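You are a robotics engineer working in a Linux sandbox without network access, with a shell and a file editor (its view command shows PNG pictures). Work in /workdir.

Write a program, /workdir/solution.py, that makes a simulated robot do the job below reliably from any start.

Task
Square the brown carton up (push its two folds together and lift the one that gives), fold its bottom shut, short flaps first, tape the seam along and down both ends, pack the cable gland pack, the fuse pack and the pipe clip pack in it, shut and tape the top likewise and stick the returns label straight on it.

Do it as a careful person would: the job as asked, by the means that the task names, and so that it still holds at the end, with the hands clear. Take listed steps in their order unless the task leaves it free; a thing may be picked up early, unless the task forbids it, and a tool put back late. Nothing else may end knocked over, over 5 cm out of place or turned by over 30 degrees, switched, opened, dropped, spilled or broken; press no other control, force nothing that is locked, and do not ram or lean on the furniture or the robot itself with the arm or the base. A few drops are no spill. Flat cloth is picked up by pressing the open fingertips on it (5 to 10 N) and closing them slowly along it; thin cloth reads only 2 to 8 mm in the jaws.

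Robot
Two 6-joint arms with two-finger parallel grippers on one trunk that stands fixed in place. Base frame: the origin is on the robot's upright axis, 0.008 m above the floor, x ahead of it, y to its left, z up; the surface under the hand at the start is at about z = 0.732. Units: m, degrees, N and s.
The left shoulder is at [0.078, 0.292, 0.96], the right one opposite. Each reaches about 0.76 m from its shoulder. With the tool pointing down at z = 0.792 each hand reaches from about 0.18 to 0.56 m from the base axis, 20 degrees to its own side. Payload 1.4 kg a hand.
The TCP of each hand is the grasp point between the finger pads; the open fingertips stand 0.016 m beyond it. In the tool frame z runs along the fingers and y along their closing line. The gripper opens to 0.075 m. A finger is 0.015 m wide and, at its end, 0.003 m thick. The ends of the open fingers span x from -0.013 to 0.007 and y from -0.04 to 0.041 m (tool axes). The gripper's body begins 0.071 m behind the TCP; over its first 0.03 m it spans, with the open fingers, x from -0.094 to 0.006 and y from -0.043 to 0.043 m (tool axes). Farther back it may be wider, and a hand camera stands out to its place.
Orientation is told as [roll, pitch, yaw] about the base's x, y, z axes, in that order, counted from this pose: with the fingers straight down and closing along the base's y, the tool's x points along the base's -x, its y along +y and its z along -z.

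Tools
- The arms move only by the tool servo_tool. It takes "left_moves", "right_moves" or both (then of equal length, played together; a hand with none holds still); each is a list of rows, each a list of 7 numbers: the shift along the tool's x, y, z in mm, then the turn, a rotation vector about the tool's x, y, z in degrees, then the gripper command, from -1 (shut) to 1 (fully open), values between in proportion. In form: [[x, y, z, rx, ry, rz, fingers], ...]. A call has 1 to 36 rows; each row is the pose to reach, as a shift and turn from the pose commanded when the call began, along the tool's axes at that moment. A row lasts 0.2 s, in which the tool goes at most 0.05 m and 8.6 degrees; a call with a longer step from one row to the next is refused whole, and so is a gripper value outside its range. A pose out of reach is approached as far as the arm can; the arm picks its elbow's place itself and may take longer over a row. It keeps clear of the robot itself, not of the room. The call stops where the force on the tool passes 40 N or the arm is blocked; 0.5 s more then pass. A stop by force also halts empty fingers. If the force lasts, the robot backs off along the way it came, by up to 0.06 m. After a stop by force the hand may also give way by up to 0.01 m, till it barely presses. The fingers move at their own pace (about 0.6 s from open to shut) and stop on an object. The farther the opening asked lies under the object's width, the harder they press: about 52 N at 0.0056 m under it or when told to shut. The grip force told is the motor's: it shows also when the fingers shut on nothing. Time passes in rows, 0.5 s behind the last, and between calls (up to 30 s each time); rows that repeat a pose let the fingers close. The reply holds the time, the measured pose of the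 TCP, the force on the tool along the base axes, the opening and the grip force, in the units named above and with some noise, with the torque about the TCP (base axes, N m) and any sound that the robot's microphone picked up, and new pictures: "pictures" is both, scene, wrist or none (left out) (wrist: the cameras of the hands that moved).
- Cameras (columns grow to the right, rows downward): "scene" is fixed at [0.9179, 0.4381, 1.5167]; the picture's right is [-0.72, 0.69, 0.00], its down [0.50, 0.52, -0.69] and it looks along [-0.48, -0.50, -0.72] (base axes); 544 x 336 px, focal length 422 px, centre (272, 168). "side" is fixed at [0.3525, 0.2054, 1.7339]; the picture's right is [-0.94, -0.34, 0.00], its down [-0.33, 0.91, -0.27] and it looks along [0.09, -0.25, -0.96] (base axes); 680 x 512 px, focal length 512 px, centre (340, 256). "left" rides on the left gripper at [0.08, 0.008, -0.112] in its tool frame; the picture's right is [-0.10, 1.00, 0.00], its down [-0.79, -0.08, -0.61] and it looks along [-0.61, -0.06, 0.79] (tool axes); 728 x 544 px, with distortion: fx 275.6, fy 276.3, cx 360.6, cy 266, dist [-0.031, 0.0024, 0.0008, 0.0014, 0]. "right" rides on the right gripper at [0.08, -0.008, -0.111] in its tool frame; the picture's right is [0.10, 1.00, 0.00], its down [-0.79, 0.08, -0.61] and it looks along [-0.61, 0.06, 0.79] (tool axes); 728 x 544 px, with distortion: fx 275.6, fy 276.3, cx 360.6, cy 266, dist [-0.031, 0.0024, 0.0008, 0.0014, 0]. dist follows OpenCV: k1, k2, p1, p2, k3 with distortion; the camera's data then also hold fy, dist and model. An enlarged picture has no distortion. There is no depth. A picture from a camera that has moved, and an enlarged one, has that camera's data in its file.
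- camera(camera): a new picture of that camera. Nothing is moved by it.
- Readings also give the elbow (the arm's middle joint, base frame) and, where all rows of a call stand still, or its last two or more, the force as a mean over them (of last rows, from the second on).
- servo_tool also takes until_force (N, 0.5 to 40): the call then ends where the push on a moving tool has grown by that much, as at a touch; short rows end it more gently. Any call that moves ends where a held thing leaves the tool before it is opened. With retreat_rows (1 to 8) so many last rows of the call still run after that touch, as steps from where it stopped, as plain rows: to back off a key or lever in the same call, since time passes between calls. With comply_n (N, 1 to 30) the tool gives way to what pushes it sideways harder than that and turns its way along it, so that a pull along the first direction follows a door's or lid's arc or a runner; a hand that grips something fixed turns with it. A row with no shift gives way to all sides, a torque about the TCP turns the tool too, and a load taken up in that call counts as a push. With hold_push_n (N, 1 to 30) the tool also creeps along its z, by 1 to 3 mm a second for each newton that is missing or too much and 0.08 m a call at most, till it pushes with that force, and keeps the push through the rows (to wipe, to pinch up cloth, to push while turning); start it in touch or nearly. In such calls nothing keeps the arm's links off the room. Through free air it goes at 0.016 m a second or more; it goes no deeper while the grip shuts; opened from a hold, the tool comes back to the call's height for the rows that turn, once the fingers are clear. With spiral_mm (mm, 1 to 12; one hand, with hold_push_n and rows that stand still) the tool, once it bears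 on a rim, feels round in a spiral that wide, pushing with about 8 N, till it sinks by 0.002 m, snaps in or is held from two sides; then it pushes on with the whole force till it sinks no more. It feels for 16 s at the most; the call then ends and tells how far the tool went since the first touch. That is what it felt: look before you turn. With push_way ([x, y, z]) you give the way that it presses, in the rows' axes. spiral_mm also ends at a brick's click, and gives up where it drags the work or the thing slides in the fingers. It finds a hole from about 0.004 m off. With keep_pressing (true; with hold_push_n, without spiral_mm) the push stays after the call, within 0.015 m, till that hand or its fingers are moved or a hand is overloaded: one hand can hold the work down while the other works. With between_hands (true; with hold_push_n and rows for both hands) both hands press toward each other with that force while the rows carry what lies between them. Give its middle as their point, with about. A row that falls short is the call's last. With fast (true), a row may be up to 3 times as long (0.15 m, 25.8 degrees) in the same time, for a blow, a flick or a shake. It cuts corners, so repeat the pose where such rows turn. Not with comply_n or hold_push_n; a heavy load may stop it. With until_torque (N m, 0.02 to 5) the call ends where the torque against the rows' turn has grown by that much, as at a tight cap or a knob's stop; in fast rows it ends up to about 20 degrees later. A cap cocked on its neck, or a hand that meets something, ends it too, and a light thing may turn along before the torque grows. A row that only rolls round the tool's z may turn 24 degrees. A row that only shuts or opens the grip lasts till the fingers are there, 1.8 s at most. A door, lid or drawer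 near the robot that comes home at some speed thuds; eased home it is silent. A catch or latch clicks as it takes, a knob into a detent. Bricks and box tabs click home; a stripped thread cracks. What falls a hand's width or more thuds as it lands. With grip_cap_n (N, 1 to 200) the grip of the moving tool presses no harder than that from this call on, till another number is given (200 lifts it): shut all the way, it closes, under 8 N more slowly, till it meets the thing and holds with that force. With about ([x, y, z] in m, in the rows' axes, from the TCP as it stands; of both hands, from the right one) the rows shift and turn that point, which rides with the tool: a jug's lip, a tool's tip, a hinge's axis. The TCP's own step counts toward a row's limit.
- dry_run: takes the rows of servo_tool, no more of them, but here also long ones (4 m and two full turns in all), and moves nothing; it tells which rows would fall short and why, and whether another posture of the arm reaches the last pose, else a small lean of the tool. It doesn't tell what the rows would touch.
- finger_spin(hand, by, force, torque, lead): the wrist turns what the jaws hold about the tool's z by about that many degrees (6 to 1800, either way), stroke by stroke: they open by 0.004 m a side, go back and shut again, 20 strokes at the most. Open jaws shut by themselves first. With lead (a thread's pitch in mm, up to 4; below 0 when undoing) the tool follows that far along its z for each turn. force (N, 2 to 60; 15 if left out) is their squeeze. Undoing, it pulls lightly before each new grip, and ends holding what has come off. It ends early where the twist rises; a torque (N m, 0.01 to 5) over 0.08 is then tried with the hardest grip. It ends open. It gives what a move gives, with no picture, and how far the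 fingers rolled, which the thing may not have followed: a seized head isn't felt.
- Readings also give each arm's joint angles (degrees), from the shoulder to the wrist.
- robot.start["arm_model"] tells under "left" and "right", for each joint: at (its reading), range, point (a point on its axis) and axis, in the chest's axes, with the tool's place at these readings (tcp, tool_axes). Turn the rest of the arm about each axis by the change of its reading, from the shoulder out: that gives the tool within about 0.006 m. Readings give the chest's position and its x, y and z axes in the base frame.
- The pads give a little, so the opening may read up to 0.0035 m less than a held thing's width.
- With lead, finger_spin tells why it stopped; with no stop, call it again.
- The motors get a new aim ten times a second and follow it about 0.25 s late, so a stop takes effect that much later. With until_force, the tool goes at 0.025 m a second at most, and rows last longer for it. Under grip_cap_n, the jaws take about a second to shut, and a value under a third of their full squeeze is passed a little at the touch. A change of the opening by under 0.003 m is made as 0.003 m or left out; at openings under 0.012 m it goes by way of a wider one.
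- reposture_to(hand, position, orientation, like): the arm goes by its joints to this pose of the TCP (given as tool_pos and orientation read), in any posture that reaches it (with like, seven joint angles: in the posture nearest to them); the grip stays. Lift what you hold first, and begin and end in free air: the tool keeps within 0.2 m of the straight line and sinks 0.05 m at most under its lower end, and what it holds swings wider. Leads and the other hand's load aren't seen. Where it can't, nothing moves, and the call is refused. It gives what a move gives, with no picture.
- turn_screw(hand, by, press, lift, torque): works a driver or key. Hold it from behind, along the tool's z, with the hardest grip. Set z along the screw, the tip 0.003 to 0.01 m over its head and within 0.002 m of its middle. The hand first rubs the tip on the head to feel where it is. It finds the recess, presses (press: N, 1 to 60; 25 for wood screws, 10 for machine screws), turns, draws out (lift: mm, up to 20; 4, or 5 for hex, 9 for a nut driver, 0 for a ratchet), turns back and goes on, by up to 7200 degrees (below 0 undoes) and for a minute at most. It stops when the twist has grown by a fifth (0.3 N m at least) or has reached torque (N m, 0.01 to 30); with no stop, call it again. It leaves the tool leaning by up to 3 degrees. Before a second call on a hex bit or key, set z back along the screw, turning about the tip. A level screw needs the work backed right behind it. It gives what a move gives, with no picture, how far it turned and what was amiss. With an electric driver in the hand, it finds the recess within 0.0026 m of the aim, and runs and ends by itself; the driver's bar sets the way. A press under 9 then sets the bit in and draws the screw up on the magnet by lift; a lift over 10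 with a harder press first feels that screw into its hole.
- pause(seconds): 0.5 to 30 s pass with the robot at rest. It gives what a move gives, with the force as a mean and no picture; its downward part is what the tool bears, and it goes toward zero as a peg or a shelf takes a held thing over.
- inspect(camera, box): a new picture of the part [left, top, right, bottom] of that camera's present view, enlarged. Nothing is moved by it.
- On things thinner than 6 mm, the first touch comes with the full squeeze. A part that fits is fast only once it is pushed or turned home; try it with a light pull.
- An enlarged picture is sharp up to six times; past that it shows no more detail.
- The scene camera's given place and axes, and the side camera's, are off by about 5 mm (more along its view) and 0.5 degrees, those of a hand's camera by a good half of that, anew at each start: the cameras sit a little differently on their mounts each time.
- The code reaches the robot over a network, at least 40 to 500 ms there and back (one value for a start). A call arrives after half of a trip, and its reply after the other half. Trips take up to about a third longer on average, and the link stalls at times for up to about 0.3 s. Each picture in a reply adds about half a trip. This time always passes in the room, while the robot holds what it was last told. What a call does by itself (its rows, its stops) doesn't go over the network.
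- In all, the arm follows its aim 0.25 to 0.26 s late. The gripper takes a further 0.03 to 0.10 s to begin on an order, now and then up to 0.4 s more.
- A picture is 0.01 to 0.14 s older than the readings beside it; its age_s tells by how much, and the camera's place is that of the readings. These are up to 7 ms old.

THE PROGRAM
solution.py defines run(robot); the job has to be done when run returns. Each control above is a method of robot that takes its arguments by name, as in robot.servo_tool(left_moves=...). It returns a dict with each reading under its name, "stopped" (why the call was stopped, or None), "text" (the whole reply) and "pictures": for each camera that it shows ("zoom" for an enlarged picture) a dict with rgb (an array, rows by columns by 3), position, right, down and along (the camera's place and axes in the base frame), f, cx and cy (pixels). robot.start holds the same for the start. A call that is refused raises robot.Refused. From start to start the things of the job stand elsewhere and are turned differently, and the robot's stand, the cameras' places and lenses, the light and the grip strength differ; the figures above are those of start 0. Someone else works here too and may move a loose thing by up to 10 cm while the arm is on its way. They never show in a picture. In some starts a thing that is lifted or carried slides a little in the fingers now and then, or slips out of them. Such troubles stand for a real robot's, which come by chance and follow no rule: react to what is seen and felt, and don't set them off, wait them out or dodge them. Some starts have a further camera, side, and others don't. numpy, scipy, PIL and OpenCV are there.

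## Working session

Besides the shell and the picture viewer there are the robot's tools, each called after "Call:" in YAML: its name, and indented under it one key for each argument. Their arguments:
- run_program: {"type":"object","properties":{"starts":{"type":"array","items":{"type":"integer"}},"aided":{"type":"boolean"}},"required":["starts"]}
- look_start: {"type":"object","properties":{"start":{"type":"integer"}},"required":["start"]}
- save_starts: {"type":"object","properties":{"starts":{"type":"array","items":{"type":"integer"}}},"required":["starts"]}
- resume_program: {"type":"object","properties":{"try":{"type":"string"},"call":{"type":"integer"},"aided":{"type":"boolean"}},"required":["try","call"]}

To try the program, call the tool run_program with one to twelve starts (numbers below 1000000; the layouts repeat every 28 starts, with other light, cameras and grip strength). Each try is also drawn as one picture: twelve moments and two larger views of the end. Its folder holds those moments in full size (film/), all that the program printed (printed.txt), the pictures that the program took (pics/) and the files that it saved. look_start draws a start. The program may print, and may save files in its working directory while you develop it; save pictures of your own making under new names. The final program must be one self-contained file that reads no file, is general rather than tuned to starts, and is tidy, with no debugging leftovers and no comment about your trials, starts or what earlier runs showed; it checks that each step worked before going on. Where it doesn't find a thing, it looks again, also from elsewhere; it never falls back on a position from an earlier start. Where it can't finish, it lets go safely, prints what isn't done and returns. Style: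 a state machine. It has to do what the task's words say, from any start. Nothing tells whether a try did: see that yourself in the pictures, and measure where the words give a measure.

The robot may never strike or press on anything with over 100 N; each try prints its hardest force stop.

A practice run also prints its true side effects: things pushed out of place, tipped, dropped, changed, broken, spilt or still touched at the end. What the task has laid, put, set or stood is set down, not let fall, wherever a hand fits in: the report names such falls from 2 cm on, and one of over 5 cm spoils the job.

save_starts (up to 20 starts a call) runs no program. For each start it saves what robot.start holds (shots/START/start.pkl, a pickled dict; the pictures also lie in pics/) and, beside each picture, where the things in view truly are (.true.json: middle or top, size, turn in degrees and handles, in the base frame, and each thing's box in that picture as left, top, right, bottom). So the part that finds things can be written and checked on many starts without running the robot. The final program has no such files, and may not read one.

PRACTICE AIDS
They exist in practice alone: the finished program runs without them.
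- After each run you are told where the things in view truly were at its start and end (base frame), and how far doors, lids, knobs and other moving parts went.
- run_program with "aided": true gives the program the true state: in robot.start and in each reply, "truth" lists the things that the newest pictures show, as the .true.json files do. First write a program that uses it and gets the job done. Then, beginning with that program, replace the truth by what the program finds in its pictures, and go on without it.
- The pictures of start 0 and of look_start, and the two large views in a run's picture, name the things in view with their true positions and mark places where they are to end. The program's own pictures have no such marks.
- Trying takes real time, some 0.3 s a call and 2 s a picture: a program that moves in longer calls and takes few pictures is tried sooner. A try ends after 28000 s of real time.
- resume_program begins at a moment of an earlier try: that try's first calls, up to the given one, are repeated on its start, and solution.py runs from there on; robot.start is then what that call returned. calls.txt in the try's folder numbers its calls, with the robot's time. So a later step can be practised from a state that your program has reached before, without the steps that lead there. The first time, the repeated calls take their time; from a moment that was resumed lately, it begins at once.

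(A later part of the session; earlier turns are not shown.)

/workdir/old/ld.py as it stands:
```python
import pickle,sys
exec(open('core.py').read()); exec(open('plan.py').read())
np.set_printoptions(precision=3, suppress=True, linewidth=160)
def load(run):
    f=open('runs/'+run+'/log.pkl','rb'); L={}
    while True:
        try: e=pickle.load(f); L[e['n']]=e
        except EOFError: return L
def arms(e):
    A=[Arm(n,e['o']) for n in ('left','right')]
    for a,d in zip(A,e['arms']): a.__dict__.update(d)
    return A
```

```bash
cd /workdir && cat job2.py && wc -l *.py | tail -60
```

```text
class Folding(Squaring):
    """Folding the flaps of whichever end is up."""

    def fold_short_flaps(self):
        """Both hands push them in at once, and past level, since they spring back."""
        body, B = self.body, self.centre((0, 2))
        plans = plan_shorts(body.arms, B, self.room.around())

        def ways(angle, force=0.0):
            return [Way(short_poses(B, side, plan.poses[0, :3, :3], [angle])[0], -force * flap_frame(B, side, angle)[:3, 0],
                        short_gap(angle)) for plan, side in zip(plans, (2, 0))]

        self.bring({arm: Way(plan.poses[0], gap=short_gap(0)) for arm, plan in zip(body.arms, plans)})
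        if self.moved():
            return self.fold_short_flaps
        for angle in (-5, -3, 6, 15, 24, 33, 42, 52, 62, 72, 82, 92, 103, 114, 114):
            body.move(*ways(angle, np.interp(angle, [0, 20, 40, 60, 100], [0, 3.5, 4.5, 4.5, 2.5])), speed=0.08)
            for arm in body.arms:
                if np.linalg.norm(arm.error()) > 0.03:
                    raise Setback('a short flap does not follow')
                arm.correct()
        body.wait(8)
        for angle in (90, 65):
            body.move(*ways(angle), speed=0.08)
        body.move(*(backed(arm.goal, 0.08) for arm in body.arms), speed=0.1)
        self.carton.upper = (68, 0, 68, 0)
        return self.fold_long_flaps

    def fold_long_flaps(self):
        """The far flap goes half way and keeps the short ones down while the near one is shut. Let go, they spring
        back only part of the way."""
        body, (left, right), B, around = self.body, self.body.arms, self.centre((1, 3)), self.room.around()
        fold, hold = plan_far_flap(body.arms, self.carton, around)
        self.bring({left: Way(fold.poses[0], gap=STRIDES[0].gap), right: Way(hold.poses[0], gap=0)})
        if self.moved():
            return self.fold_long_flaps
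        for stride, mine, other in list(zip(STRIDES, fold.poses, hold.poses))[1:]:
            down = -3 * Z * (stride.up < 0.01)
            body.move(Way(mine, down, stride.gap), Way(other, down), speed=0.08)
        if body.grip(left, 0, 30) > 0.007:
            body.go(right, hold.poses[0], speed=0.1)
            hold = plan_free(right, B, around, left)
            body.travel(right, hold.poses[0], self.obstacles())
            body.go(right, [hold.poses[1], Way(hold.poses[1], -7 * Z)], speed=0.06, rest=5)
            if left.gap > 0.007:
                raise Setback('the far long flap is caught')
        pinch = left.T
        body.move(Way(pinch, -5 * Z), hold.poses[0], speed=0.1)
        self.carton.upper = (90, 57, 90, max(0, self.carton.upper[3] - 5))
        left.carry(contact=app(inv(pinch) @ B, [-0.005, 0.06, 0.06]))
        force = self.shut_flap(right, 3, 0.75, lambda angle: turned(pinch, app(pinch, TIP + 0.012 * X), B[:3, 0], -20 * ramp(angle, 25, 60)))
        left.carry()
        body.move([Way(left.T, gap=0.008), Way(shifted(left.T, 0.008 * B[:3, 1] + 0.018 * Z), gap=0.05)],
                  Way(right.goal, -(force + 4) * Z), speed=0.06, rest=2)
        body.go(left, backed(left.goal, 0.07), speed=0.1)
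        self.carton.upper = (90, 32, 90, 90)
        self.shut_flap(left, 1, 0.4, lambda angle: at(on_long_flap(self.carton.B, 3, 90, out=0.052), right.goal[:3, :3])[0])
        body.wait(5)
        body.move(*([shifted(arm.T, on_long_flap(B, side, 52, off) - on_long_flap(B, side, 90)) for off in (0.005, 0.04)]
                    for arm, side in ((left, 1), (right, 3))), speed=0.06)
        self.carton.upper = (88, 52, 88, 52)
        self.done.add('fold the ' + self.carton.upper_end())
        return self.take_gun

    def shut_flap(self, arm, side, share, beside):
        """A fingertip shuts a long flap with the force that this is found to take, which is returned. The other
        hand, which is on the carton, takes a share of that force and tells how the carton gives way. Under the force the
        flap trails behind what the arm reads."""
        body, carton, other, around = self.body, self.carton, self.body.other(arm), self.room.around()
        R, first = plan_push(arm, carton, side, around, other), carton.upper[side]
        body.travel(arm, pushing(carton.B, side, R, first, 0.025), around + carton_blocks(carton.B, carton.upper), 0)
        self.glimpse()
        B = carton.B
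        body.move(**{arm.name: pushing(B, side, R, first, 0.008), other.name: Way(beside(first), other.force)}, speed=0.06)
        body.settle(arm, tries=1)
        angle, force, down, before = first - 2, 0, other.force, other.error()
        for _ in range(24):
            angle = min(90, angle + np.interp(angle - first, [15, 40], [7, 12]))
            H, sway = flap_frame(B, side, max(32, angle)), (other.error() - before) * [1, 1, 0]
            force += np.interp(angle - first, [22, 38], [2, 0.7])
            push = -force * flap_frame(B, side, max(32, angle - force * np.interp(angle, [40, 80], [0.9, 0.2])))[:3, 0]
            body.move(**{arm.name: Way(shifted(pushing(B, side, R, angle), sway), push),
                         other.name: Way(beside(angle), down - share * push * [1, 1, 0])}, speed=0.06)
            force, lag = arm.resistance(-H[:3, 0]), arm.error() @ H[:3, 0]
            if force > 18 or np.linalg.norm(arm.error()) > 0.03:
                break
            if angle == 90 and lag < 0.008:
                return force
            angle -= np.clip(np.degrees(lag / 0.06), 0, 6)
        raise Setback('a long flap is caught')
    48 dry.py
    21 drystub.py
    21 e.py
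    14 ends.py
     8 g.py
    27 g1.py
     7 g2.py
     9 g3.py
   312 job0.py
   185 job1.py
    92 job2.py
   138 job3.py
    82 job4.py
    76 job5.py
   116 job9.py
    23 lay.py
    12 lay2.py
    29 ld.py
    17 map1.py
    17 map2.py
    15 maps.py
    19 mk.py
    13 mont.py
     9 mt.py
    97 p1.py
    17 pk.py
   148 plan.py
     8 q.py
    12 rl.py
   340 room.py
   260 see.py
    15 slips.py
  2878 solution.py
   250 step1.py
   103 step2.py
    97 step3.py
    39 step4.py
    32 step5.py
    14 sub.py
     2 t.py
     2 t1.py
    31 t2.py
     4 t2b.py
    13 t2c.py
     3 t3.py
    18 t4.py
    10 t5.py
    22 t6.py
    19 t7.py
     7 t8.py
    15 tn.py
    14 top.py
    15 tr.py
    15 viz.py
    29 wm.py
    19 x1.py
    21 x2.py
     6 x3.py
     5 x4.py
  6559 total
```

```bash
cd /workdir && sed -n 170,262p runs/157_start419/log.txt | cut -c1-230
```

```text
  231 lift_by_flap l 587,-36,963 e 2,1,2 F -0,-0,0 g 12 # wall -819  
  232 grip l 588,-36,963 e 2,1,1 F -1,0,1 g 50 # wall -819  
  233 lift_by_flap l 542,3,996 e -0,-1,-0 F -2,2,2 g 50 # wall -819  
~ 237 carton 0.7931034482758621 4 tape 0.00 513,-82,862 y-41.2 c90 0,0,0,0 # wall -819 
~ 237 carton 0.7931034482758621 4 tape 0.00 513,-82,862 y-41.2 c90 0,0,0,0 # wall -819 
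~ 237 carton 0.0 4 tape 0.00 524,-246,815 y-101.6 c91 0,0,0,0 # wall -819 
= 237 stand 428s wall -819 
= 237 turn_gun 428s wall -819 
  238 travel r 422,-655,797 e 2,-1,1 F 0,-0,-1 g 50 # wall -819  
  240 travel r 424,-658,792 e 3,-1,1 F 0,-1,-1 g 50 # wall -819  
  241 settle r 422,-655,789 e 1,1,-2 F -0,-0,1 g 50 # wall -819  
  242 settle r 420,-656,788 e -1,0,-3 F -0,-0,2 g 50 # wall -819  
  243 settle r 418,-654,789 e -3,2,-2 F -0,0,3 g 50 # wall -819  
  244 fetch r 438,-661,749 e -0,-3,5 F 1,-0,-2 g 50 # wall -819  
  245 settle r 439,-660,745 e 1,-2,1 F 1,-0,-2 g 50 # wall -819  
  246 grip r 441,-661,746 e 2,-2,2 F 0,-0,-2 g 22 # wall -819  
  247 fetch r 617,-712,778 e -0,3,-8 F -1,0,1 g 22 # wall -819  
~ 248 hold ('0,0,0', '0,0,0', '481,-644,780') None
  249 travel r 566,-414,789 e -4,2,-1 F 1,1,-1 g 22 # wall -819  
~ 250 hold ('0,0,0', '0,0,0', '434,-490,789') None
  251 put r 571,-417,779 e 1,-1,2 F 1,0,-1 g 22 # wall -819  
  252 settle r 566,-414,774 e -4,1,-2 F 1,1,-1 g 22 # wall -819  
  253 settle r 572,-418,776 e 2,-3,-0 F 1,1,-1 g 22 # wall -819  
  254 settle r 571,-417,775 e 1,-2,-2 F 0,1,-1 g 22 # wall -819  
  255 put r 571,-416,769 e 1,-0,5 F 1,0,-1 g 22 # wall -819  
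  256 release r 425,-535,745 e 1,-1,1 F -0,0,-1 g 22 # wall -819  
  257 grip r 423,-533,744 e -1,1,1 F -0,0,-1 g 50 # wall -819  
  258 release r 410,-548,812 e -1,1,-1 F -0,-0,3 g 50 # wall -819  
~ 262 tape gun True 4 share 0.99 ('464,-462', 49) ('486,-641,770', -6.0)
= 262 fold_short_flaps 457s wall -819 
~ 266 carton 0.8078602620087336 4 tape 0.00 513,-82,862 y-41.0 c90 1,0,1,0 # wall -819 
  267 travel l 405,-14,999 e 1,3,-2 F -1,0,1 g 50 # wall -819  
  268 travel r 566,-149,998 e -3,2,2 F -0,-0,-1 g 50 # wall -819  
~ 272 carton 0.7608695652173914 4 tape 0.00 514,-81,862 y-40.9 c90 1,0,1,0 # wall -819 
  273 fold_short_flaps l 430,-21,972 e 0,-0,-2 F 1,-1,-2 g 50 | r 592,-143,982 e 4,-2,20 F 2,1,-5 g 50 # wall -819  
  274 fold_short_flaps l 432,-23,974 e 0,-1,-1 F 0,-0,-0 g 50 | r 597,-142,981 e 11,-1,19 F 1,1,-7 g 50 # wall -819  
  275 fold_short_flaps l 440,-31,978 e 2,-3,3 F 0,-0,-1 g 50 | r 590,-137,981 e 11,-2,19 F -1,2,-7 g 50 # wall -819  
  276 fold_short_flaps l 446,-35,974 e 1,-2,-0 F 1,-1,-1 g 50 | r 575,-126,979 e 2,3,18 F -1,3,-8 g 50 # wall -819  
  277 fold_short_flaps l 451,-41,969 e -0,-1,-2 F 2,-1,-1 g 50 | r 545,-107,950 e -21,16,-8 F -2,0,-4 g 50 # wall -819  
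  278 fold_short_flaps l 456,-43,962 e -2,2,-5 F 1,-1,-1 g 50 | r 546,-110,942 e -14,8,-12 F -1,-1,-2 g 50 # wall -819  
  279 fold_short_flaps l 462,-48,956 e -1,2,-7 F 2,-1,-1 g 50 | r 550,-114,939 e -4,-1,-10 F -1,-0,-2 g 50 # wall -819  
  280 fold_short_flaps l 466,-50,955 e -3,4,-1 F 3,-2,-3 g 50 | r 551,-115,938 e 2,-7,-5 F -1,1,-2 g 50 # wall -819  
  281 fold_short_flaps l 475,-58,949 e 2,-2,2 F 2,-1,-3 g 47 | r 532,-109,914 e -14,-4,-20 F -1,0,1 g 47 # wall -819  
  282 fold_short_flaps l 475,-56,938 e -0,-2,2 F 2,-1,-4 g 34 | r 546,-107,917 e -2,-2,-9 F -0,-0,2 g 35 # wall -819  
  283 fold_short_flaps l 478,-54,932 e 1,-4,8 F 3,-1,-6 g 23 | r 552,-111,917 e 1,-4,-1 F 1,-0,0 g 23 # wall -819  
  284 fold_short_flaps l 482,-48,930 e 5,-3,19 F 3,-1,-7 g 10 | r 556,-114,915 e 1,-4,6 F 2,0,-2 g 10 # wall -819  
  285 fold_short_flaps l 486,-50,930 e 10,-10,31 F 3,-1,-9 g 4 | r 567,-119,906 e 6,-6,7 F 2,1,-2 g 0 # wall -819  
!SETBACK 285 a short flap does not follow ['fold_short_flaps:2278']
fold_short_flaps: a short flap does not follow
  286 come_away l 487,-49,930 e 11,-10,31 F 2,-1,-6 g 4 | r 568,-115,909 e 8,-2,10 F 1,1,-0 g 0 # wall -819  
  287 retrace l 487,-49,930 e 11,-10,31 F 2,-1,-6 g 4 | r 569,-115,909 e 9,-2,10 F 1,1,-0 g 0 # wall -819  
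  288 retrace l 483,-49,926 e 6,-5,15 F 1,-0,-4 g 10 | r 565,-110,919 e 10,-0,10 F -2,-0,3 g 10 # wall -819  
  289 retrace l 479,-48,924 e 2,2,0 F -0,0,-1 g 23 | r 563,-106,937 e 13,1,19 F -1,-0,2 g 22 # wall -819  
  290 retrace l 473,-47,926 e -3,7,-10 F -1,0,1 g 35 | r 558,-105,941 e 11,1,14 F -1,-0,2 g 35 # wall -819  
  291 retrace l 472,-50,934 e -1,7,-13 F -2,1,3 g 48 | r 557,-104,947 e 11,1,13 F -2,-1,3 g 47 # wall -819  
  292 retrace l 471,-50,950 e 2,4,-5 F -3,1,3 g 51 | r 558,-106,957 e 8,2,14 F -1,-0,0 g 50 # wall -819  
  293 retrace l 463,-44,952 e -0,6,-10 F -2,1,2 g 51 | r 561,-111,962 e 7,2,12 F -0,-0,-0 g 50 # wall -819  
  294 retrace l 458,-39,957 e 0,5,-10 F -2,1,2 g 51 | r 565,-116,965 e 5,2,11 F -0,-0,-0 g 50 # wall -819  
  295 retrace l 452,-35,963 e 1,4,-9 F -2,1,2 g 51 | r 571,-121,968 e 5,2,10 F -0,-0,-0 g 50 # wall -819  
  296 retrace l 446,-29,966 e 1,4,-8 F -2,1,2 g 51 | r 576,-128,969 e 3,1,8 F -1,-0,0 g 50 # wall -819  
  297 retrace l 440,-25,969 e 2,3,-6 F -2,1,2 g 51 | r 583,-134,969 e 3,1,7 F 0,-0,-0 g 50 # wall -819  
  298 retrace l 434,-20,971 e 3,2,-4 F -2,1,2 g 51 | r 586,-139,967 e -0,2,6 F -1,-0,0 g 50 # wall -819  
  299 retrace l 432,-20,971 e 2,1,-3 F -2,1,2 g 51 | r 587,-140,967 e -0,1,6 F -0,-0,0 g 50 # wall -819  
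  300 retrace l 403,-13,992 e -1,4,-9 F -2,1,2 g 51 | r 571,-149,1003 e 2,2,6 F -1,-0,1 g 50 # wall -819  
  301 travel r 308,-301,1023 e 1,-1,1 F -0,0,-1 g 0 # wall -819  
  302 travel l 305,300,1025 e -2,-0,3 F -0,-0,1 g 0 # wall -819  
= 302 fold_short_flaps 500s wall -819 
~ 306 carton 0.7276995305164319 4 tape 0.00 516,-139,862 y-65.9 c83 10,0,-9,0 # wall -819 
  307 travel l 477,-2,862 e -1,1,0 F -0,-1,0 g 0 # wall -819  
  308 travel r 600,-262,867 e 1,-1,2 F 1,1,0 g 0 # wall -819  
~ 312 carton 0.8077496274217586 4 tape 0.00 516,-139,862 y-66.0 c83 10,0,-9,0 # wall -819 
  313 settle r 599,-262,864 e 0,-1,-2 F 0,1,0 g 0 # wall -819  
  314 lead l 489,-25,863 e 2,1,1 F 0,-1,-0 g 0 | r 587,-238,863 e -1,-0,-3 F 2,1,0 g 0 # wall -819  
  315 lead l 491,-26,863 e 3,0,1 F 1,-3,-0 g 0 | r 586,-237,861 e -3,2,-4 F -1,3,-0 g 0 # wall -819  
  316 lead l 491,-26,863 e 3,-0,1 F 2,-6,-0 g 0 | r 585,-235,862 e -4,3,-4 F -2,6,0 g 0 # wall -819  
  317 lead l 491,-26,864 e 4,-0,-1 F 2,-6,0 g 0 | r 585,-235,862 e -4,3,-6 F -3,6,0 g 0 # wall -819  
  318 lead l 510,-138,878 e -23,-22,13 F 0,-1,-0 g 0 | r 496,-320,880 e 1,24,12 F -0,-1,1 g 0 # wall -819  
  319 lead l 531,-117,875 e -2,-1,-8 F 0,-0,-0 g 0 | r 496,-341,886 e 0,2,1 F 0,-1,0 g 0 # wall -819  
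  320 lead l 537,-82,881 e -3,-0,-8 F -0,1,0 g 0 | r 488,-377,892 e -0,1,2 F 0,-1,-0 g 0 # wall -819  
  321 lead l 538,-82,931 e -2,-0,-7 F -0,1,0 g 0 | r 488,-378,939 e -1,0,-2 F -1,-0,0 g 0 # wall -819  
!SETBACK 321 the carton has slipped from between the hands ['fold_short_flaps:2264', 'centre:2252', 'lift_by_flap:2183', 'lift_by_walls:2231', 'lead:2221']
fold_short_flaps: the carton has slipped from between the hands
  322 come_away l 538,-82,931 e -2,-0,-7 F -0,1,0 g 0 | r 488,-378,938 e -1,0,-2 F -0,-0,0 g 0 # wall -819  
  323 travel r 310,-302,1022 e 3,-2,0 F -0,0,-0 g 0 # wall -819  
  324 retrace l 538,-82,931 e -2,-0,-7 F -0,1,0 g 0 # wall -819  
  325 travel l 305,298,1021 e -2,-2,-1 F -0,1,0 g 0 # wall -819  
= 325 fold_short_flaps 531s wall -819 
~ 329 carton 0.7907488986784141 4 tape 0.00 582,-232,862 y-43.4 c80 30,0,-9,0 # wall -819 
~ 329 carton 0.0 4 tape 0.00 512,-229,815 y-101.2 c83 10,0,-9,0 # wall -819 
~ 329 carton 0.8006718924972005 4 tape 0.00 583,-232,862 y-43.6 c80 34,0,-9,0 # wall -819 
  330 travel l 288,384,1021 e -5,-1,-1 F -0,0,0 g 0 # wall -819  
  331 travel r 577,-370,823 e -0,1,1 F -0,-0,1 g 0 # wall -819  
~ 334 carton 0.8734622144112478 3 tape 0.00 582,-233,862 y-43.4 c80 30,0,-9,0 # wall -819 
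```

```bash
cd /workdir && cat job1.py step2.py
```

```text
class Squaring(Looking):
    """From the flat carton to the tube that stands bottom up."""

    def arrange(self):
        """Makes room: puts packs aside and slides the flat carton to where both hands can get at its folds."""
        room, body = self.room, self.body
        if self.carton and self.glimpse():
            return self.stand
        self.carton, self.work = None, plan_place(room)
        if self.setbacks['square']:
            room.flat.gauge(self.glances(room.flat.T[:3, 3], 0.3))
        if room.flat.corner > FLAT:
            return self.square
        for _ in range(4):
            self.sight(room.flat)
            path, claimed = plan_layout(body.arms, room, self.work)
            for pack in room.packs:
                if pack.block().distance(claimed).min() < 0.01 or not in_reach(self.left, pack, pack_holds(pack), room.around(pack)):
                    self.put_aside(pack, claimed)
            if len(path) == 1:
                return self.square
            choices = [(0, 0.1, 0.01), (-0.04, 0.15, 0.01), (-0.09, 0.16, 0.01)], [(0, -0.1, 0.011)]
            self.slide(body.arms, path, [points @ path[3, :3, :3] for points in choices], room.around())
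            room.flat.T = path[-1]
        raise Setback('the flat carton does not slide into place')

    def square(self):
        """Pushes the folds together, lifts the right one, and folds the carton well past square, since it springs back.
        With each attempt the right finger meets its fold at another height."""
        body, room = self.body, self.room
        slants = rate_squaring(body.arms, room.flat.T[None], room.around(*room.packs))[1][0]
        gap = (0.011, 0.007, 0.014)[self.setbacks['square'] % 3]

        def ways(stage, force, down=(0, 0), raised=0.0):
            A, B = (room.flat.T @ T for T in at_folds(*stage, slants=slants, gap=gap))
            push = force * unit(app(B, TIP) - app(A, TIP))
            return (Way(A, push * [1, 1, 0] - down[0] * Z, 0),
                    Way(shifted(B, raised * Z), -push - down[1] * Z, np.interp(stage[0], [20, 45], [gap, 0.025])))

        def squeeze(*steps, speed=0.06):
            for step in steps:
                body.move(*ways(*step), speed=speed)
                if max(np.linalg.norm(arm.error()) for arm in body.arms) > 0.065:
                    raise Setback('a finger has slipped off its fold')
            return np.linalg.norm(app(self.left.T, TIP) - app(self.right.T, TIP))

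        def let_go():
            body.move(*(backed(arm.goal, 0.05) for arm in body.arms), speed=0.1)

        def prise():
            span = squeeze((beside, 0, (4, 3)), ((FLAT,), 8, (4, 3)), ((FLAT,), 12, (5, 4)), speed=0.05)
            squeeze(((FLAT,), 14, (5, -1), 0.02), ((FLAT,), 21, (6, -1), 0.03), speed=0.04)
            if squeeze(*OPENING[:3]) > span - 0.011:
                squeeze(((18,), 13, (4, 0)), ((FLAT,), 10), (beside, 0))
                let_go()
                raise Setback('the carton has not opened')
            return OPENING[3:]

        corner = room.flat.corner
        beside = corner, 0, 0.035, 0.009 if corner == FLAT else 0.015
        self.bring({arm: Way(shifted(way.T, 0.04 * Z), gap=way.gap) for arm, way in zip(body.arms, ways(beside, 0))})
        if not self.sight(room.flat):
            return self.arrange
        squeeze((beside, 0), speed=0.05)
        squeeze(*prise() if corner == FLAT else [((corner,), 5, (4, 0))] + [step for step in OPENING if step[0][0] > corner])
        squeeze(*((overfolded(angle), 5, (-0.5, -0.5)) for angle in (90, 110, 125, 140)), speed=0.08)
        body.wait(8)
        squeeze(((120, 22, 0.08), 3), ((97, 0, 0.09), 1.5), ((88, 0, 0.09), 0.5), ((80, 0, 0.09, 0.012), 0))
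        let_go()
        self.carton = Carton(room.flat.T @ LYING)
        if not self.glimpse() or self.right.clearance(self.right.q, self.carton.blocks()) < 0.015:
            self.pull_free(ways((90, 0, 0.09), 0)[1].T)
        if abs(self.carton.corner - 90) < 15:
            self.done.add('square the carton')
        return self.stand

    def pull_free(self, T):
        """The carton comes along with the right hand if a fingertip is caught in the slot between two flaps. That hand
        then returns to its pose at the fold, and the left one holds the carton down and askew, which widens the slot."""
        body, (left, right) = self.body, self.body.arms
        self.carton = Carton(self.room.flat.T @ LYING)
        body.go(right, T, speed=0.06)
        R, off = gripping(-Z, 70)
        poses = at(app(self.carton.B, [(0.02, 0.079 + up, 0) for up in (0.04, 0)]), R)
        above, on = Options(left, poses, [self.obstacles()] * 2, 0, off).best(right.balls(right.q)[None]).poses
        body.travel(left, above, self.obstacles(), 0)
        body.go(left, [on, Way(on, -8 * Z)], speed=0.05)
        askew = self.carton.B[:3, :2] @ [cos(110), sin(110) - 1] * WIDTH
        body.move(Way(shifted(on, askew), -8 * Z), [shifted(T, askew), backed(shifted(T, askew), 0.08), backed(T, 0.07)], speed=0.04)
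        body.go(left, [Way(on, -4 * Z), on, above], speed=0.06)
        body.clear(left, right)
        self.locate()

    def stand(self):
        """Takes the lying carton by its upper flap and stands it on its other end."""
        if self.carton.others:
            self.locate()
        if self.carton.B[2, 2] > 0.5:
            return self.take_pack if self.carton.upper_end() == 'top' else self.turn_gun
        self.lift_by_flap()
        return self.stand

    def lift_by_flap(self):
        """Where the hand cannot get at the flap, the carton is only brought back to where it ought to lie."""
        body, arm, carton = self.body, self.left, self.carton
        path = stand_path(carton, self.work)
        try:
            poses, balls, _ = plan_stand(arm, path, carton.corner, self.room.around())
        except Setback:
            return self.lift_by_walls(0.02 * Y, 0.102, self.work @ ON_ITS_SIDE if carton.lower == SHUT else self.room.flat.T @ LYING)
        self.stand_by(self.right, [Balls(balls.reshape(-1, 4))] + [block for B in path for block in carton.at(B).blocks()])
        body.travel(arm, poses[0], self.obstacles(), 0.05)
        if self.moved():
            return
        body.go(arm, [poses[1], Way(shifted(poses[1], 0.005 * Z), gap=0.018)], speed=0.1)
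        if body.grip(arm, 0, 40) < 0.001:
            raise Setback('the flap was missed')
        arm.carry(1.0, app(inv(poses[2]), path[1, :3, 3]))
        standing = shifted(self.work, -carton.ends()[0] * Z)
        carton.others = [standing, carton.B]
        body.go(arm, list(poses[2:-2]), speed=0.12)
        body.settle(arm)
        body.go(arm, poses[-2], speed=0.04)
        carton.B = standing
        arm.carry()
        body.go(arm, [poses[-2], Way(poses[-2], gap=0.012)], rest=3)
        body.grip(arm, 0.05)
        body.go(arm, poses[-1], speed=0.1)
        self.locate()

    def lift_by_walls(self, pivot, height, there):
        """Both hands lift the carton between two fingertips, under which it is free to swing, and set it down in a new pose."""
        body, carton = self.body, self.carton
        try:
            path, plans = plan_lift(body.arms, carton, there, pivot, self.room.z + height, self.room.around())
        except Setback:
            return self.shove(there)

        def lead(k, squeeze, lift=0.0, speed=0.06):
            axle = path[k][:3, 0]
            body.move(*(Way(plan.poses[k], arm.sign * squeeze * axle + lift * Z) for arm, plan in zip(body.arms, plans)), speed=speed)
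            errors = np.array([arm.error() for arm in body.arms])
            if (errors[0] - errors[1]) @ axle > 0.024 or np.abs(errors).max() > 0.028:
                ends = [shifted(arm.goal, max(0, error[2]) * Z) for arm, error in zip(body.arms, errors)]
                for out, up in ((0, 0.005), (0.035, 0.01), (0.035, 0.06)):
                    body.move(*(shifted(T, up * Z - out * arm.sign * axle) for arm, T in zip(body.arms, ends)), speed=0.06)
                    body.clear(*body.arms)
                raise Setback('the carton has slipped from between the hands')

        self.bring({arm: Way(plan.poses[0], gap=0) for arm, plan in zip(body.arms, plans)})
        if self.moved():
            return
        body.settle(*body.arms)
        for squeeze in (0, 3, SQUEEZE):
            lead(1, squeeze)
        carton.others = [there, path[3] @ inv(path[2]) @ carton.B]
        for k in (2, 3, 4, 5):
            lead(k, SQUEEZE, 0.5, 0.04)
        carton.B = there
        for k, squeeze in ((5, 3), (5, 0), (6, 0)):
            lead(k, squeeze)
        for arm in body.arms:
            self.rest(arm, self.obstacles())
        self.locate()

    def shove(self, there):
        plan, arm = plan_shove(self.body.arms, self.carton, there, self.room.around())
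        self.prod(arm, plan, self.moved)
        self.locate()

    def centre(self, loose=()):
        """Finds the standing carton, and brings it back to the work place if it has strayed."""
        for _ in range(3):
            B = self.locate(loose)
            off, turn = np.linalg.norm((B - self.work)[:2, 3] - [0.01, 0]), heading(B[:, 0]) - heading(self.work[:, 0])
            if off < 0.04 and -6 < turn < 10 and overreach(B) < max(0.015, overreach(self.work) + 0.012):
                break
            if self.carton.lower == OPENED and max(self.carton.upper) < 30:
                self.lift_by_flap()
            else:
                height = -self.carton.ends()[0]
                self.lift_by_walls(0.02 * Z, height + 0.023, self.work @ pose(height * Z, rot(Z, 3)))
        return self.carton.B


# ---------------------------------------------------------------- folding the flaps

def short_gap(angle):
    return np.interp(angle, [60, 100], [0.05, 0])


def short_poses(B, side, R, angles):
    """A tool pushes a short flap in with the pad of its outer finger."""
    poses = at([app(flap_frame(B, side, a), [0.003, 0, 0.057]) + 0.008 * B[:3, 1] for a in angles], R)
    outer = np.sign(R[..., 1] @ flap_frame(B, side)[:3, 0])[..., None] * R[..., 1]
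    poses[..., :3, 3] -= outer[..., None, :] * short_gap(angles)[:, None] / 2
    return poses


def plan_shorts(arms, B, around):
    options, angles = [], (0, 60, 90, 115)
    obstacles = [around + carton_blocks(B, (None, 0, None, 0))] * (len(angles) + 1)
    for arm, side in zip(arms, (2, 0)):
        out = flap_frame(B, side)[:3, 0]
        R, off = leaning(-Z - 0.5 * out, 55)
        keep = (np.abs(R[:, :, 1] @ out) > 0.65) & (R[:, :, 2] @ out < 0.2)
        poses = short_poses(B, side, R[keep], angles)
        options.append(Options(arm, np.concatenate([backed(poses[:, :1], 0.04), poses], 1), obstacles, short_gap((0, *angles)),
                               (2 * off + 3 * (R[:, :, 0] @ out) ** 2)[keep]))
    return together(*options)


Stride = namedtuple('Stride', 'angle gap inward up')
STRIDES = [Stride(15, 0.065, 0.022, 0.10), Stride(15, 0.065, 0.022, 0.03), Stride(15, 0.065, 0.02, 0),
           Stride(35, 0.035, 0.011, 0), Stride(60, 0.01, 0.007, 0.002)]


def astride(carton, pitch, stride):
    """The jaws lie on both sides of the far long flap's end, the inner fingertip on the short flap."""
    B, lean = carton.B, max(0, carton.upper[1] - 5)
    H = flap_frame(B, 1, max(stride.angle, lean))
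    R = aim(cos(pitch) * B[:3, 0] - sin(pitch) * H[:3, 2], x=-H[:3, 2] - B[:3, 0])
    inner = app(B, [-0.078, 0.075 - stride.inward - stride.up * sin(lean), 0.048 + stride.up * cos(lean)])
    return at(inner + stride.gap / 2 * H[:3, 0], R, TIP + 0.007 * X)[0]


def plan_far_flap(arms, carton, around):
    """The left hand folds the far long flap, and both hands keep a short flap down under it."""
    def scene(short, far=0):
        return around + carton_blocks(B, (short, max(far, carton.upper[1]), short, carton.upper[3]))

    B, (R, off) = carton.B, leaning(-Z, 65)
    poses = [[astride(carton, pitch, stride) for stride in STRIDES] for pitch in (14, 18, 22, 26)]
    return together(Options(arms[0], poses, [around] * 5, [stride.gap for stride in STRIDES], 0.3 * np.arange(4)),
                    Options(arms[1], at([app(B, [0.065, -0.02, 0.049 + up]) for up in (0.1, 0.04, 0, 0, 0)], R),
                            [scene(70), scene(70), scene(92), scene(92, 30), scene(92, 55)], 0, 2 * off))


def on_long_flap(B, side, angle, off=0.002, out=0.056):
    return app(flap_frame(B, side, angle), [off, 0.045 if side == 1 else -0.005, out])


def pushing(B, side, R, angle, off=0.002):
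    """A fingertip is on a long flap. The near one is stiff at first, and a tip would slide down it. So there the tool
    begins upright, with the sloping back of its fingers on the flap's edge."""
    edge, upright = ((side == 3) * (1 - ramp(angle, 27, end)) for end in (42, 66))
    return at(on_long_flap(B, side, angle, off, 0.056 + 0.019 * edge), rot(B[:3, 0], -40 * upright) @ R,
              TIP - edge * np.array([0.016, 0, 0.02]))[..., 0, :, :]


def plan_push(arm, carton, side, around, other):
    """The attitude in which a fingertip shuts a long flap."""
    B, angles = carton.B, np.linspace(carton.upper[side], 90, 4)[[0, 0, 1, 2, 3]]
    if side == 3:
        ways = np.array([(pitch, yaw) for pitch in range(34, 55, 4) for yaw in range(-20, 21, 10)])
        R = np.array([B[:3, :3] @ rot(X, 90 - pitch) @ rot(Z, 90 + yaw) @ DOWN for pitch, yaw in ways])
        cost = ((54 - ways[:, 0]) / 12) ** 2 + (ways[:, 1] / 20) ** 2
    else:
        R, off = gripping(-flap_frame(B, side, 55)[:3, 0], 55)
        cost = 2 * off
    poses = np.stack([pushing(B, side, R, angle, 0.002 if k else 0.025) for k, angle in enumerate(angles)], 1)
    scenes = [around + carton_blocks(B, carton.with_flaps({side: None}))] * 5
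    return Options(arm, poses, scenes, 0, cost).best(other.balls(other.q)[None]).poses[-1, :3, :3]


def plan_cover(arm, B, around, other):
    ways = [(pitch, yaw) for pitch in range(50, 63, 2) for yaw in (-10, 0, 10)]
    poses = []
    for pitch, yaw in ways:
        R = rot(Z, yaw) @ aim(cos(pitch) * B[:3, 0] - sin(pitch) * Z, x=-B[:3, 0] - Z)
        poses.append([shifted(covering(B, R, 45).T, 0.05 * Z), covering(B, R, 90).T])
    return Options(arm, poses, [around + carton_blocks(B, SHUT)] * 2, 0.044,
                   np.array([(yaw / 30) ** 2 + ((pitch - 62) / 10) ** 2 for pitch, yaw in ways])).best(other)


def covering(B, R, angle, force=0.0):
    """Two fingertips, one on each long flap."""
    _, y, z = app(flap_frame(pose(), 1, angle), [0.002, 0, 0.055])
    return Way(at(app(B, [-0.068, 0, z]), R, TIP + 0.007 * X)[0], -force * Z, min(OPEN, 2 * y / abs(R[:, 1] @ B[:3, 1])))


def plan_free(arm, B, around, other):
    """A fingertip presses the left short flap down, since its edge has caught the far flap."""
    R, off = leaning(-Z, 50)
    return Options(arm, at([app(B, [-0.048, -0.025, z]) for z in (0.15, 0.047)], R),
                   [around + carton_blocks(B, (88, 30, None, 0))] * 2, 0, off).best(other.balls(other.q)[None])
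```

View /workdir/runs/157_start419/film.png

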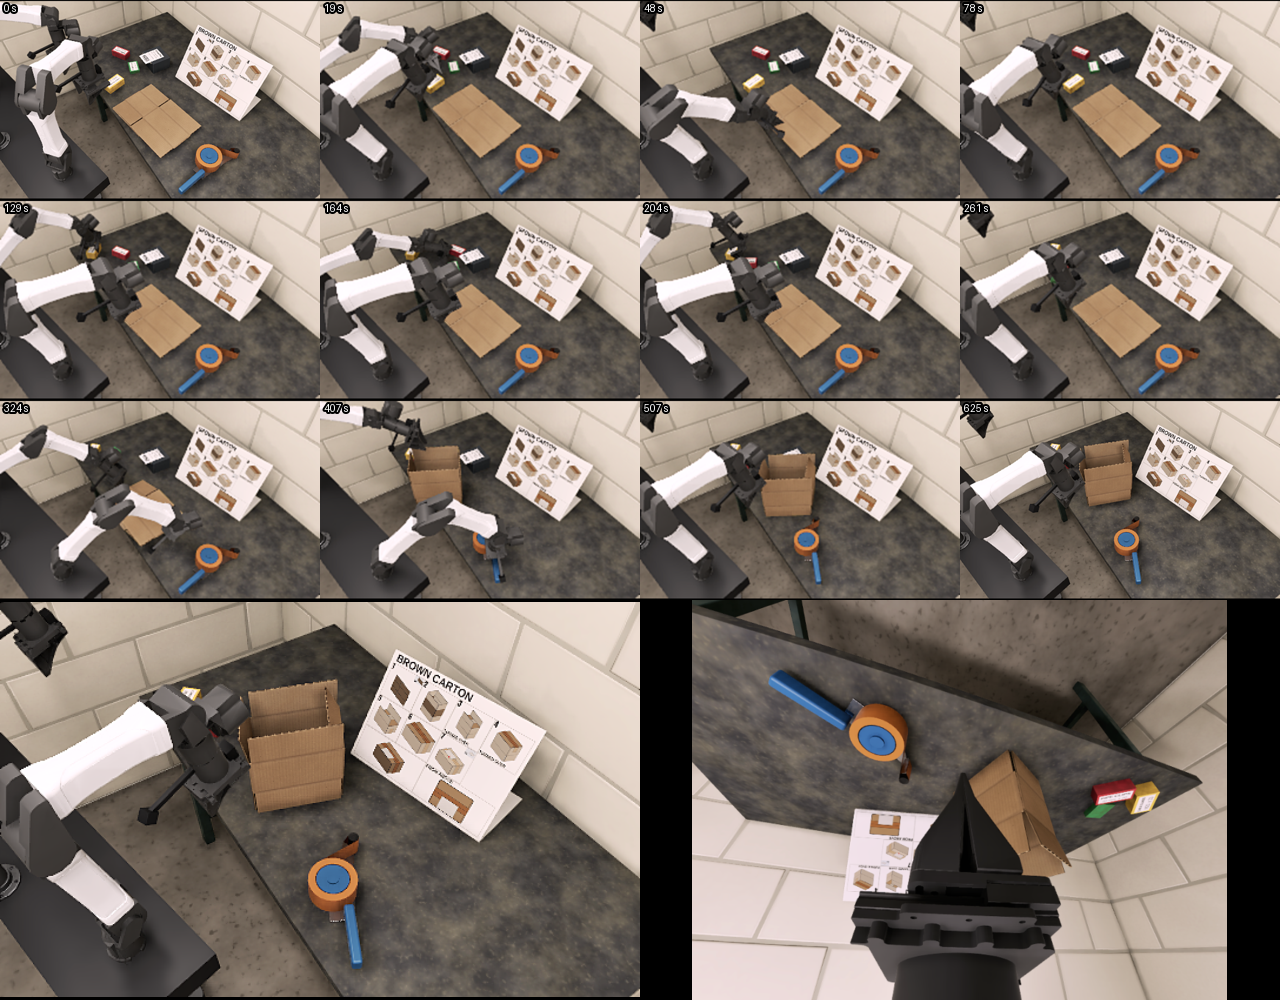

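```bash
cd /workdir && ls runs/157_start419/pics | grep png | awk -F_ '$1>=262 && $1<=306' | tr '\n' ' '; cat ld.py; cat mt.py
```

```text
267_zoom.png 268_zoom.png 269_left.png 270_right.png 272_right.png 281_right.png 284_right.png 293_zoom.png 294_zoom.png 295_left.png 296_right.png 297_zoom.png 298_zoom.png 299_left.png 300_right.png 303_zoom.png 304_zoom.png 305_left.png import mk,sys,glob
exec(compile(mk.source()+open('dev.py').read(),'solution.py','exec')); print=_print
def load(run,kind): return [(n,loads(b)) for k,n,b in mk.records(run) if k==kind]
def state(run,name,k=0): return [e for n,e in load(run,'state') if e['state']==name][k]
def draw(v,*shapes,w=None):
    im=(v.rgb*(1-0.4*v.hidden[...,None]*[0,1,0])).clip(0,255).astype('u1')[...,::-1].copy()
    for pieces,c in zip(shapes,[(0,255,0),(0,0,255),(255,0,255)]*9):
        for p in v.project(v.outline(pieces,0.006)[0]): cv2.circle(im,(int(p[0]+.5),int(p[1]+.5)),1,c,-1)
    return im
def sheet(ims,cols,w):
    h=w*3//4; o=[]
    for i in ims:
        k=min(w/i.shape[1],h/i.shape[0]); i=cv2.resize(i,None,fx=k,fy=k,interpolation=cv2.INTER_AREA)[:h,:w]; c=np.zeros((h,w,3),'u1'); c[:i.shape[0],:i.shape[1]]=i; o.append(c)
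    o+=[o[0]*0]*(-len(o)%cols); cv2.imwrite('v/m.png',np.vstack([np.hstack(o[i:i+cols]) for i in range(0,len(o),cols)]))
def true_pose(name,T):
    t=T[{'carton':'brown carton','tape gun':'blue tape gun'}.get(name,name)]; R=rot(Z,t['yaw'])
    p=np.array(t['centre'])+R@{'carton':[.075,0,0],'tape gun':[.038,.003,0],'leaflet':[0,-.0965,0]}.get(name,[0,0,0]); p[2]=T['fuse pack']['foot_top_z'][0]
    return pose(p,R)
def exact(T):
    ref={'':(0,0),' left wall':(-.035,0),' back wall':(.15,0),' right wall':(.185,0)}
    for e,s in (('top',1),('bottom',-1)): ref.update({' front %s flap'%e:(0,s*.088),' back %s flap'%e:(.15,s*.088),' left %s flap'%e:(-.035,s*.0845),' right %s flap'%e:(.185,s*.0845)})
    a=np.array([(*v,0) for k,v in ref.items() if 'brown carton'+k in T])-[.075,0,0]; b=np.array([T['brown carton'+k]['centre'] for k in ref if 'brown carton'+k in T])
    r=least_squares(lambda x:(app(place(x,0),a)-b)[:,:2].ravel(),[*b.mean(0)[:2],T['brown carton']['yaw']]); return np.r_[r.x,T['brown carton']['centre'][2]-.002]
def fits(run,*ns,w=400,cols=4):
    V={n:e['view'] for n,e in [(n,loads(b)) for k,n,b in mk.records(run) if k=='view' and any(m-5<=n<=m for m in ns)]}
    sheet([draw(V[k],e['pieces']) for n,e in load(run,'fit') if n in ns for k in e['views']],cols,w)
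def arms_at(run,m): return [loads(b)['arms'] for k,n,b in mk.records(run) if k in('move','view') and n==m][0]
def pics(run,*ns): return [loads(b)['view'].rgb.clip(0,255).astype('u1')[...,::-1] for k,n,b in mk.records(run.replace('_','_start')) if k=='view' and n in ns]
def vw(run,n): return [loads(b) for k,m,b in mk.records(run.replace('_','_start')) if k=='view' and m==n][0]
import sys
from PIL import Image, ImageDraw
def mt(files, w=330, cols=4, out='v/m.png'):
    ims=[Image.open(f).convert('RGB') for f in files]; h=int(w*0.8)
    S=Image.new('RGB',(w*cols,h*((len(ims)+cols-1)//cols)))
    for k,(im,f) in enumerate(zip(ims,files)):
        im.thumbnail((w,h)); ImageDraw.Draw(im).text((3,3),f.split('/')[-1],fill='red'); S.paste(im,(k%cols*w,k//cols*h))
    S.save(out)
if __name__=='__main__': mt(sys.argv[1:])
```

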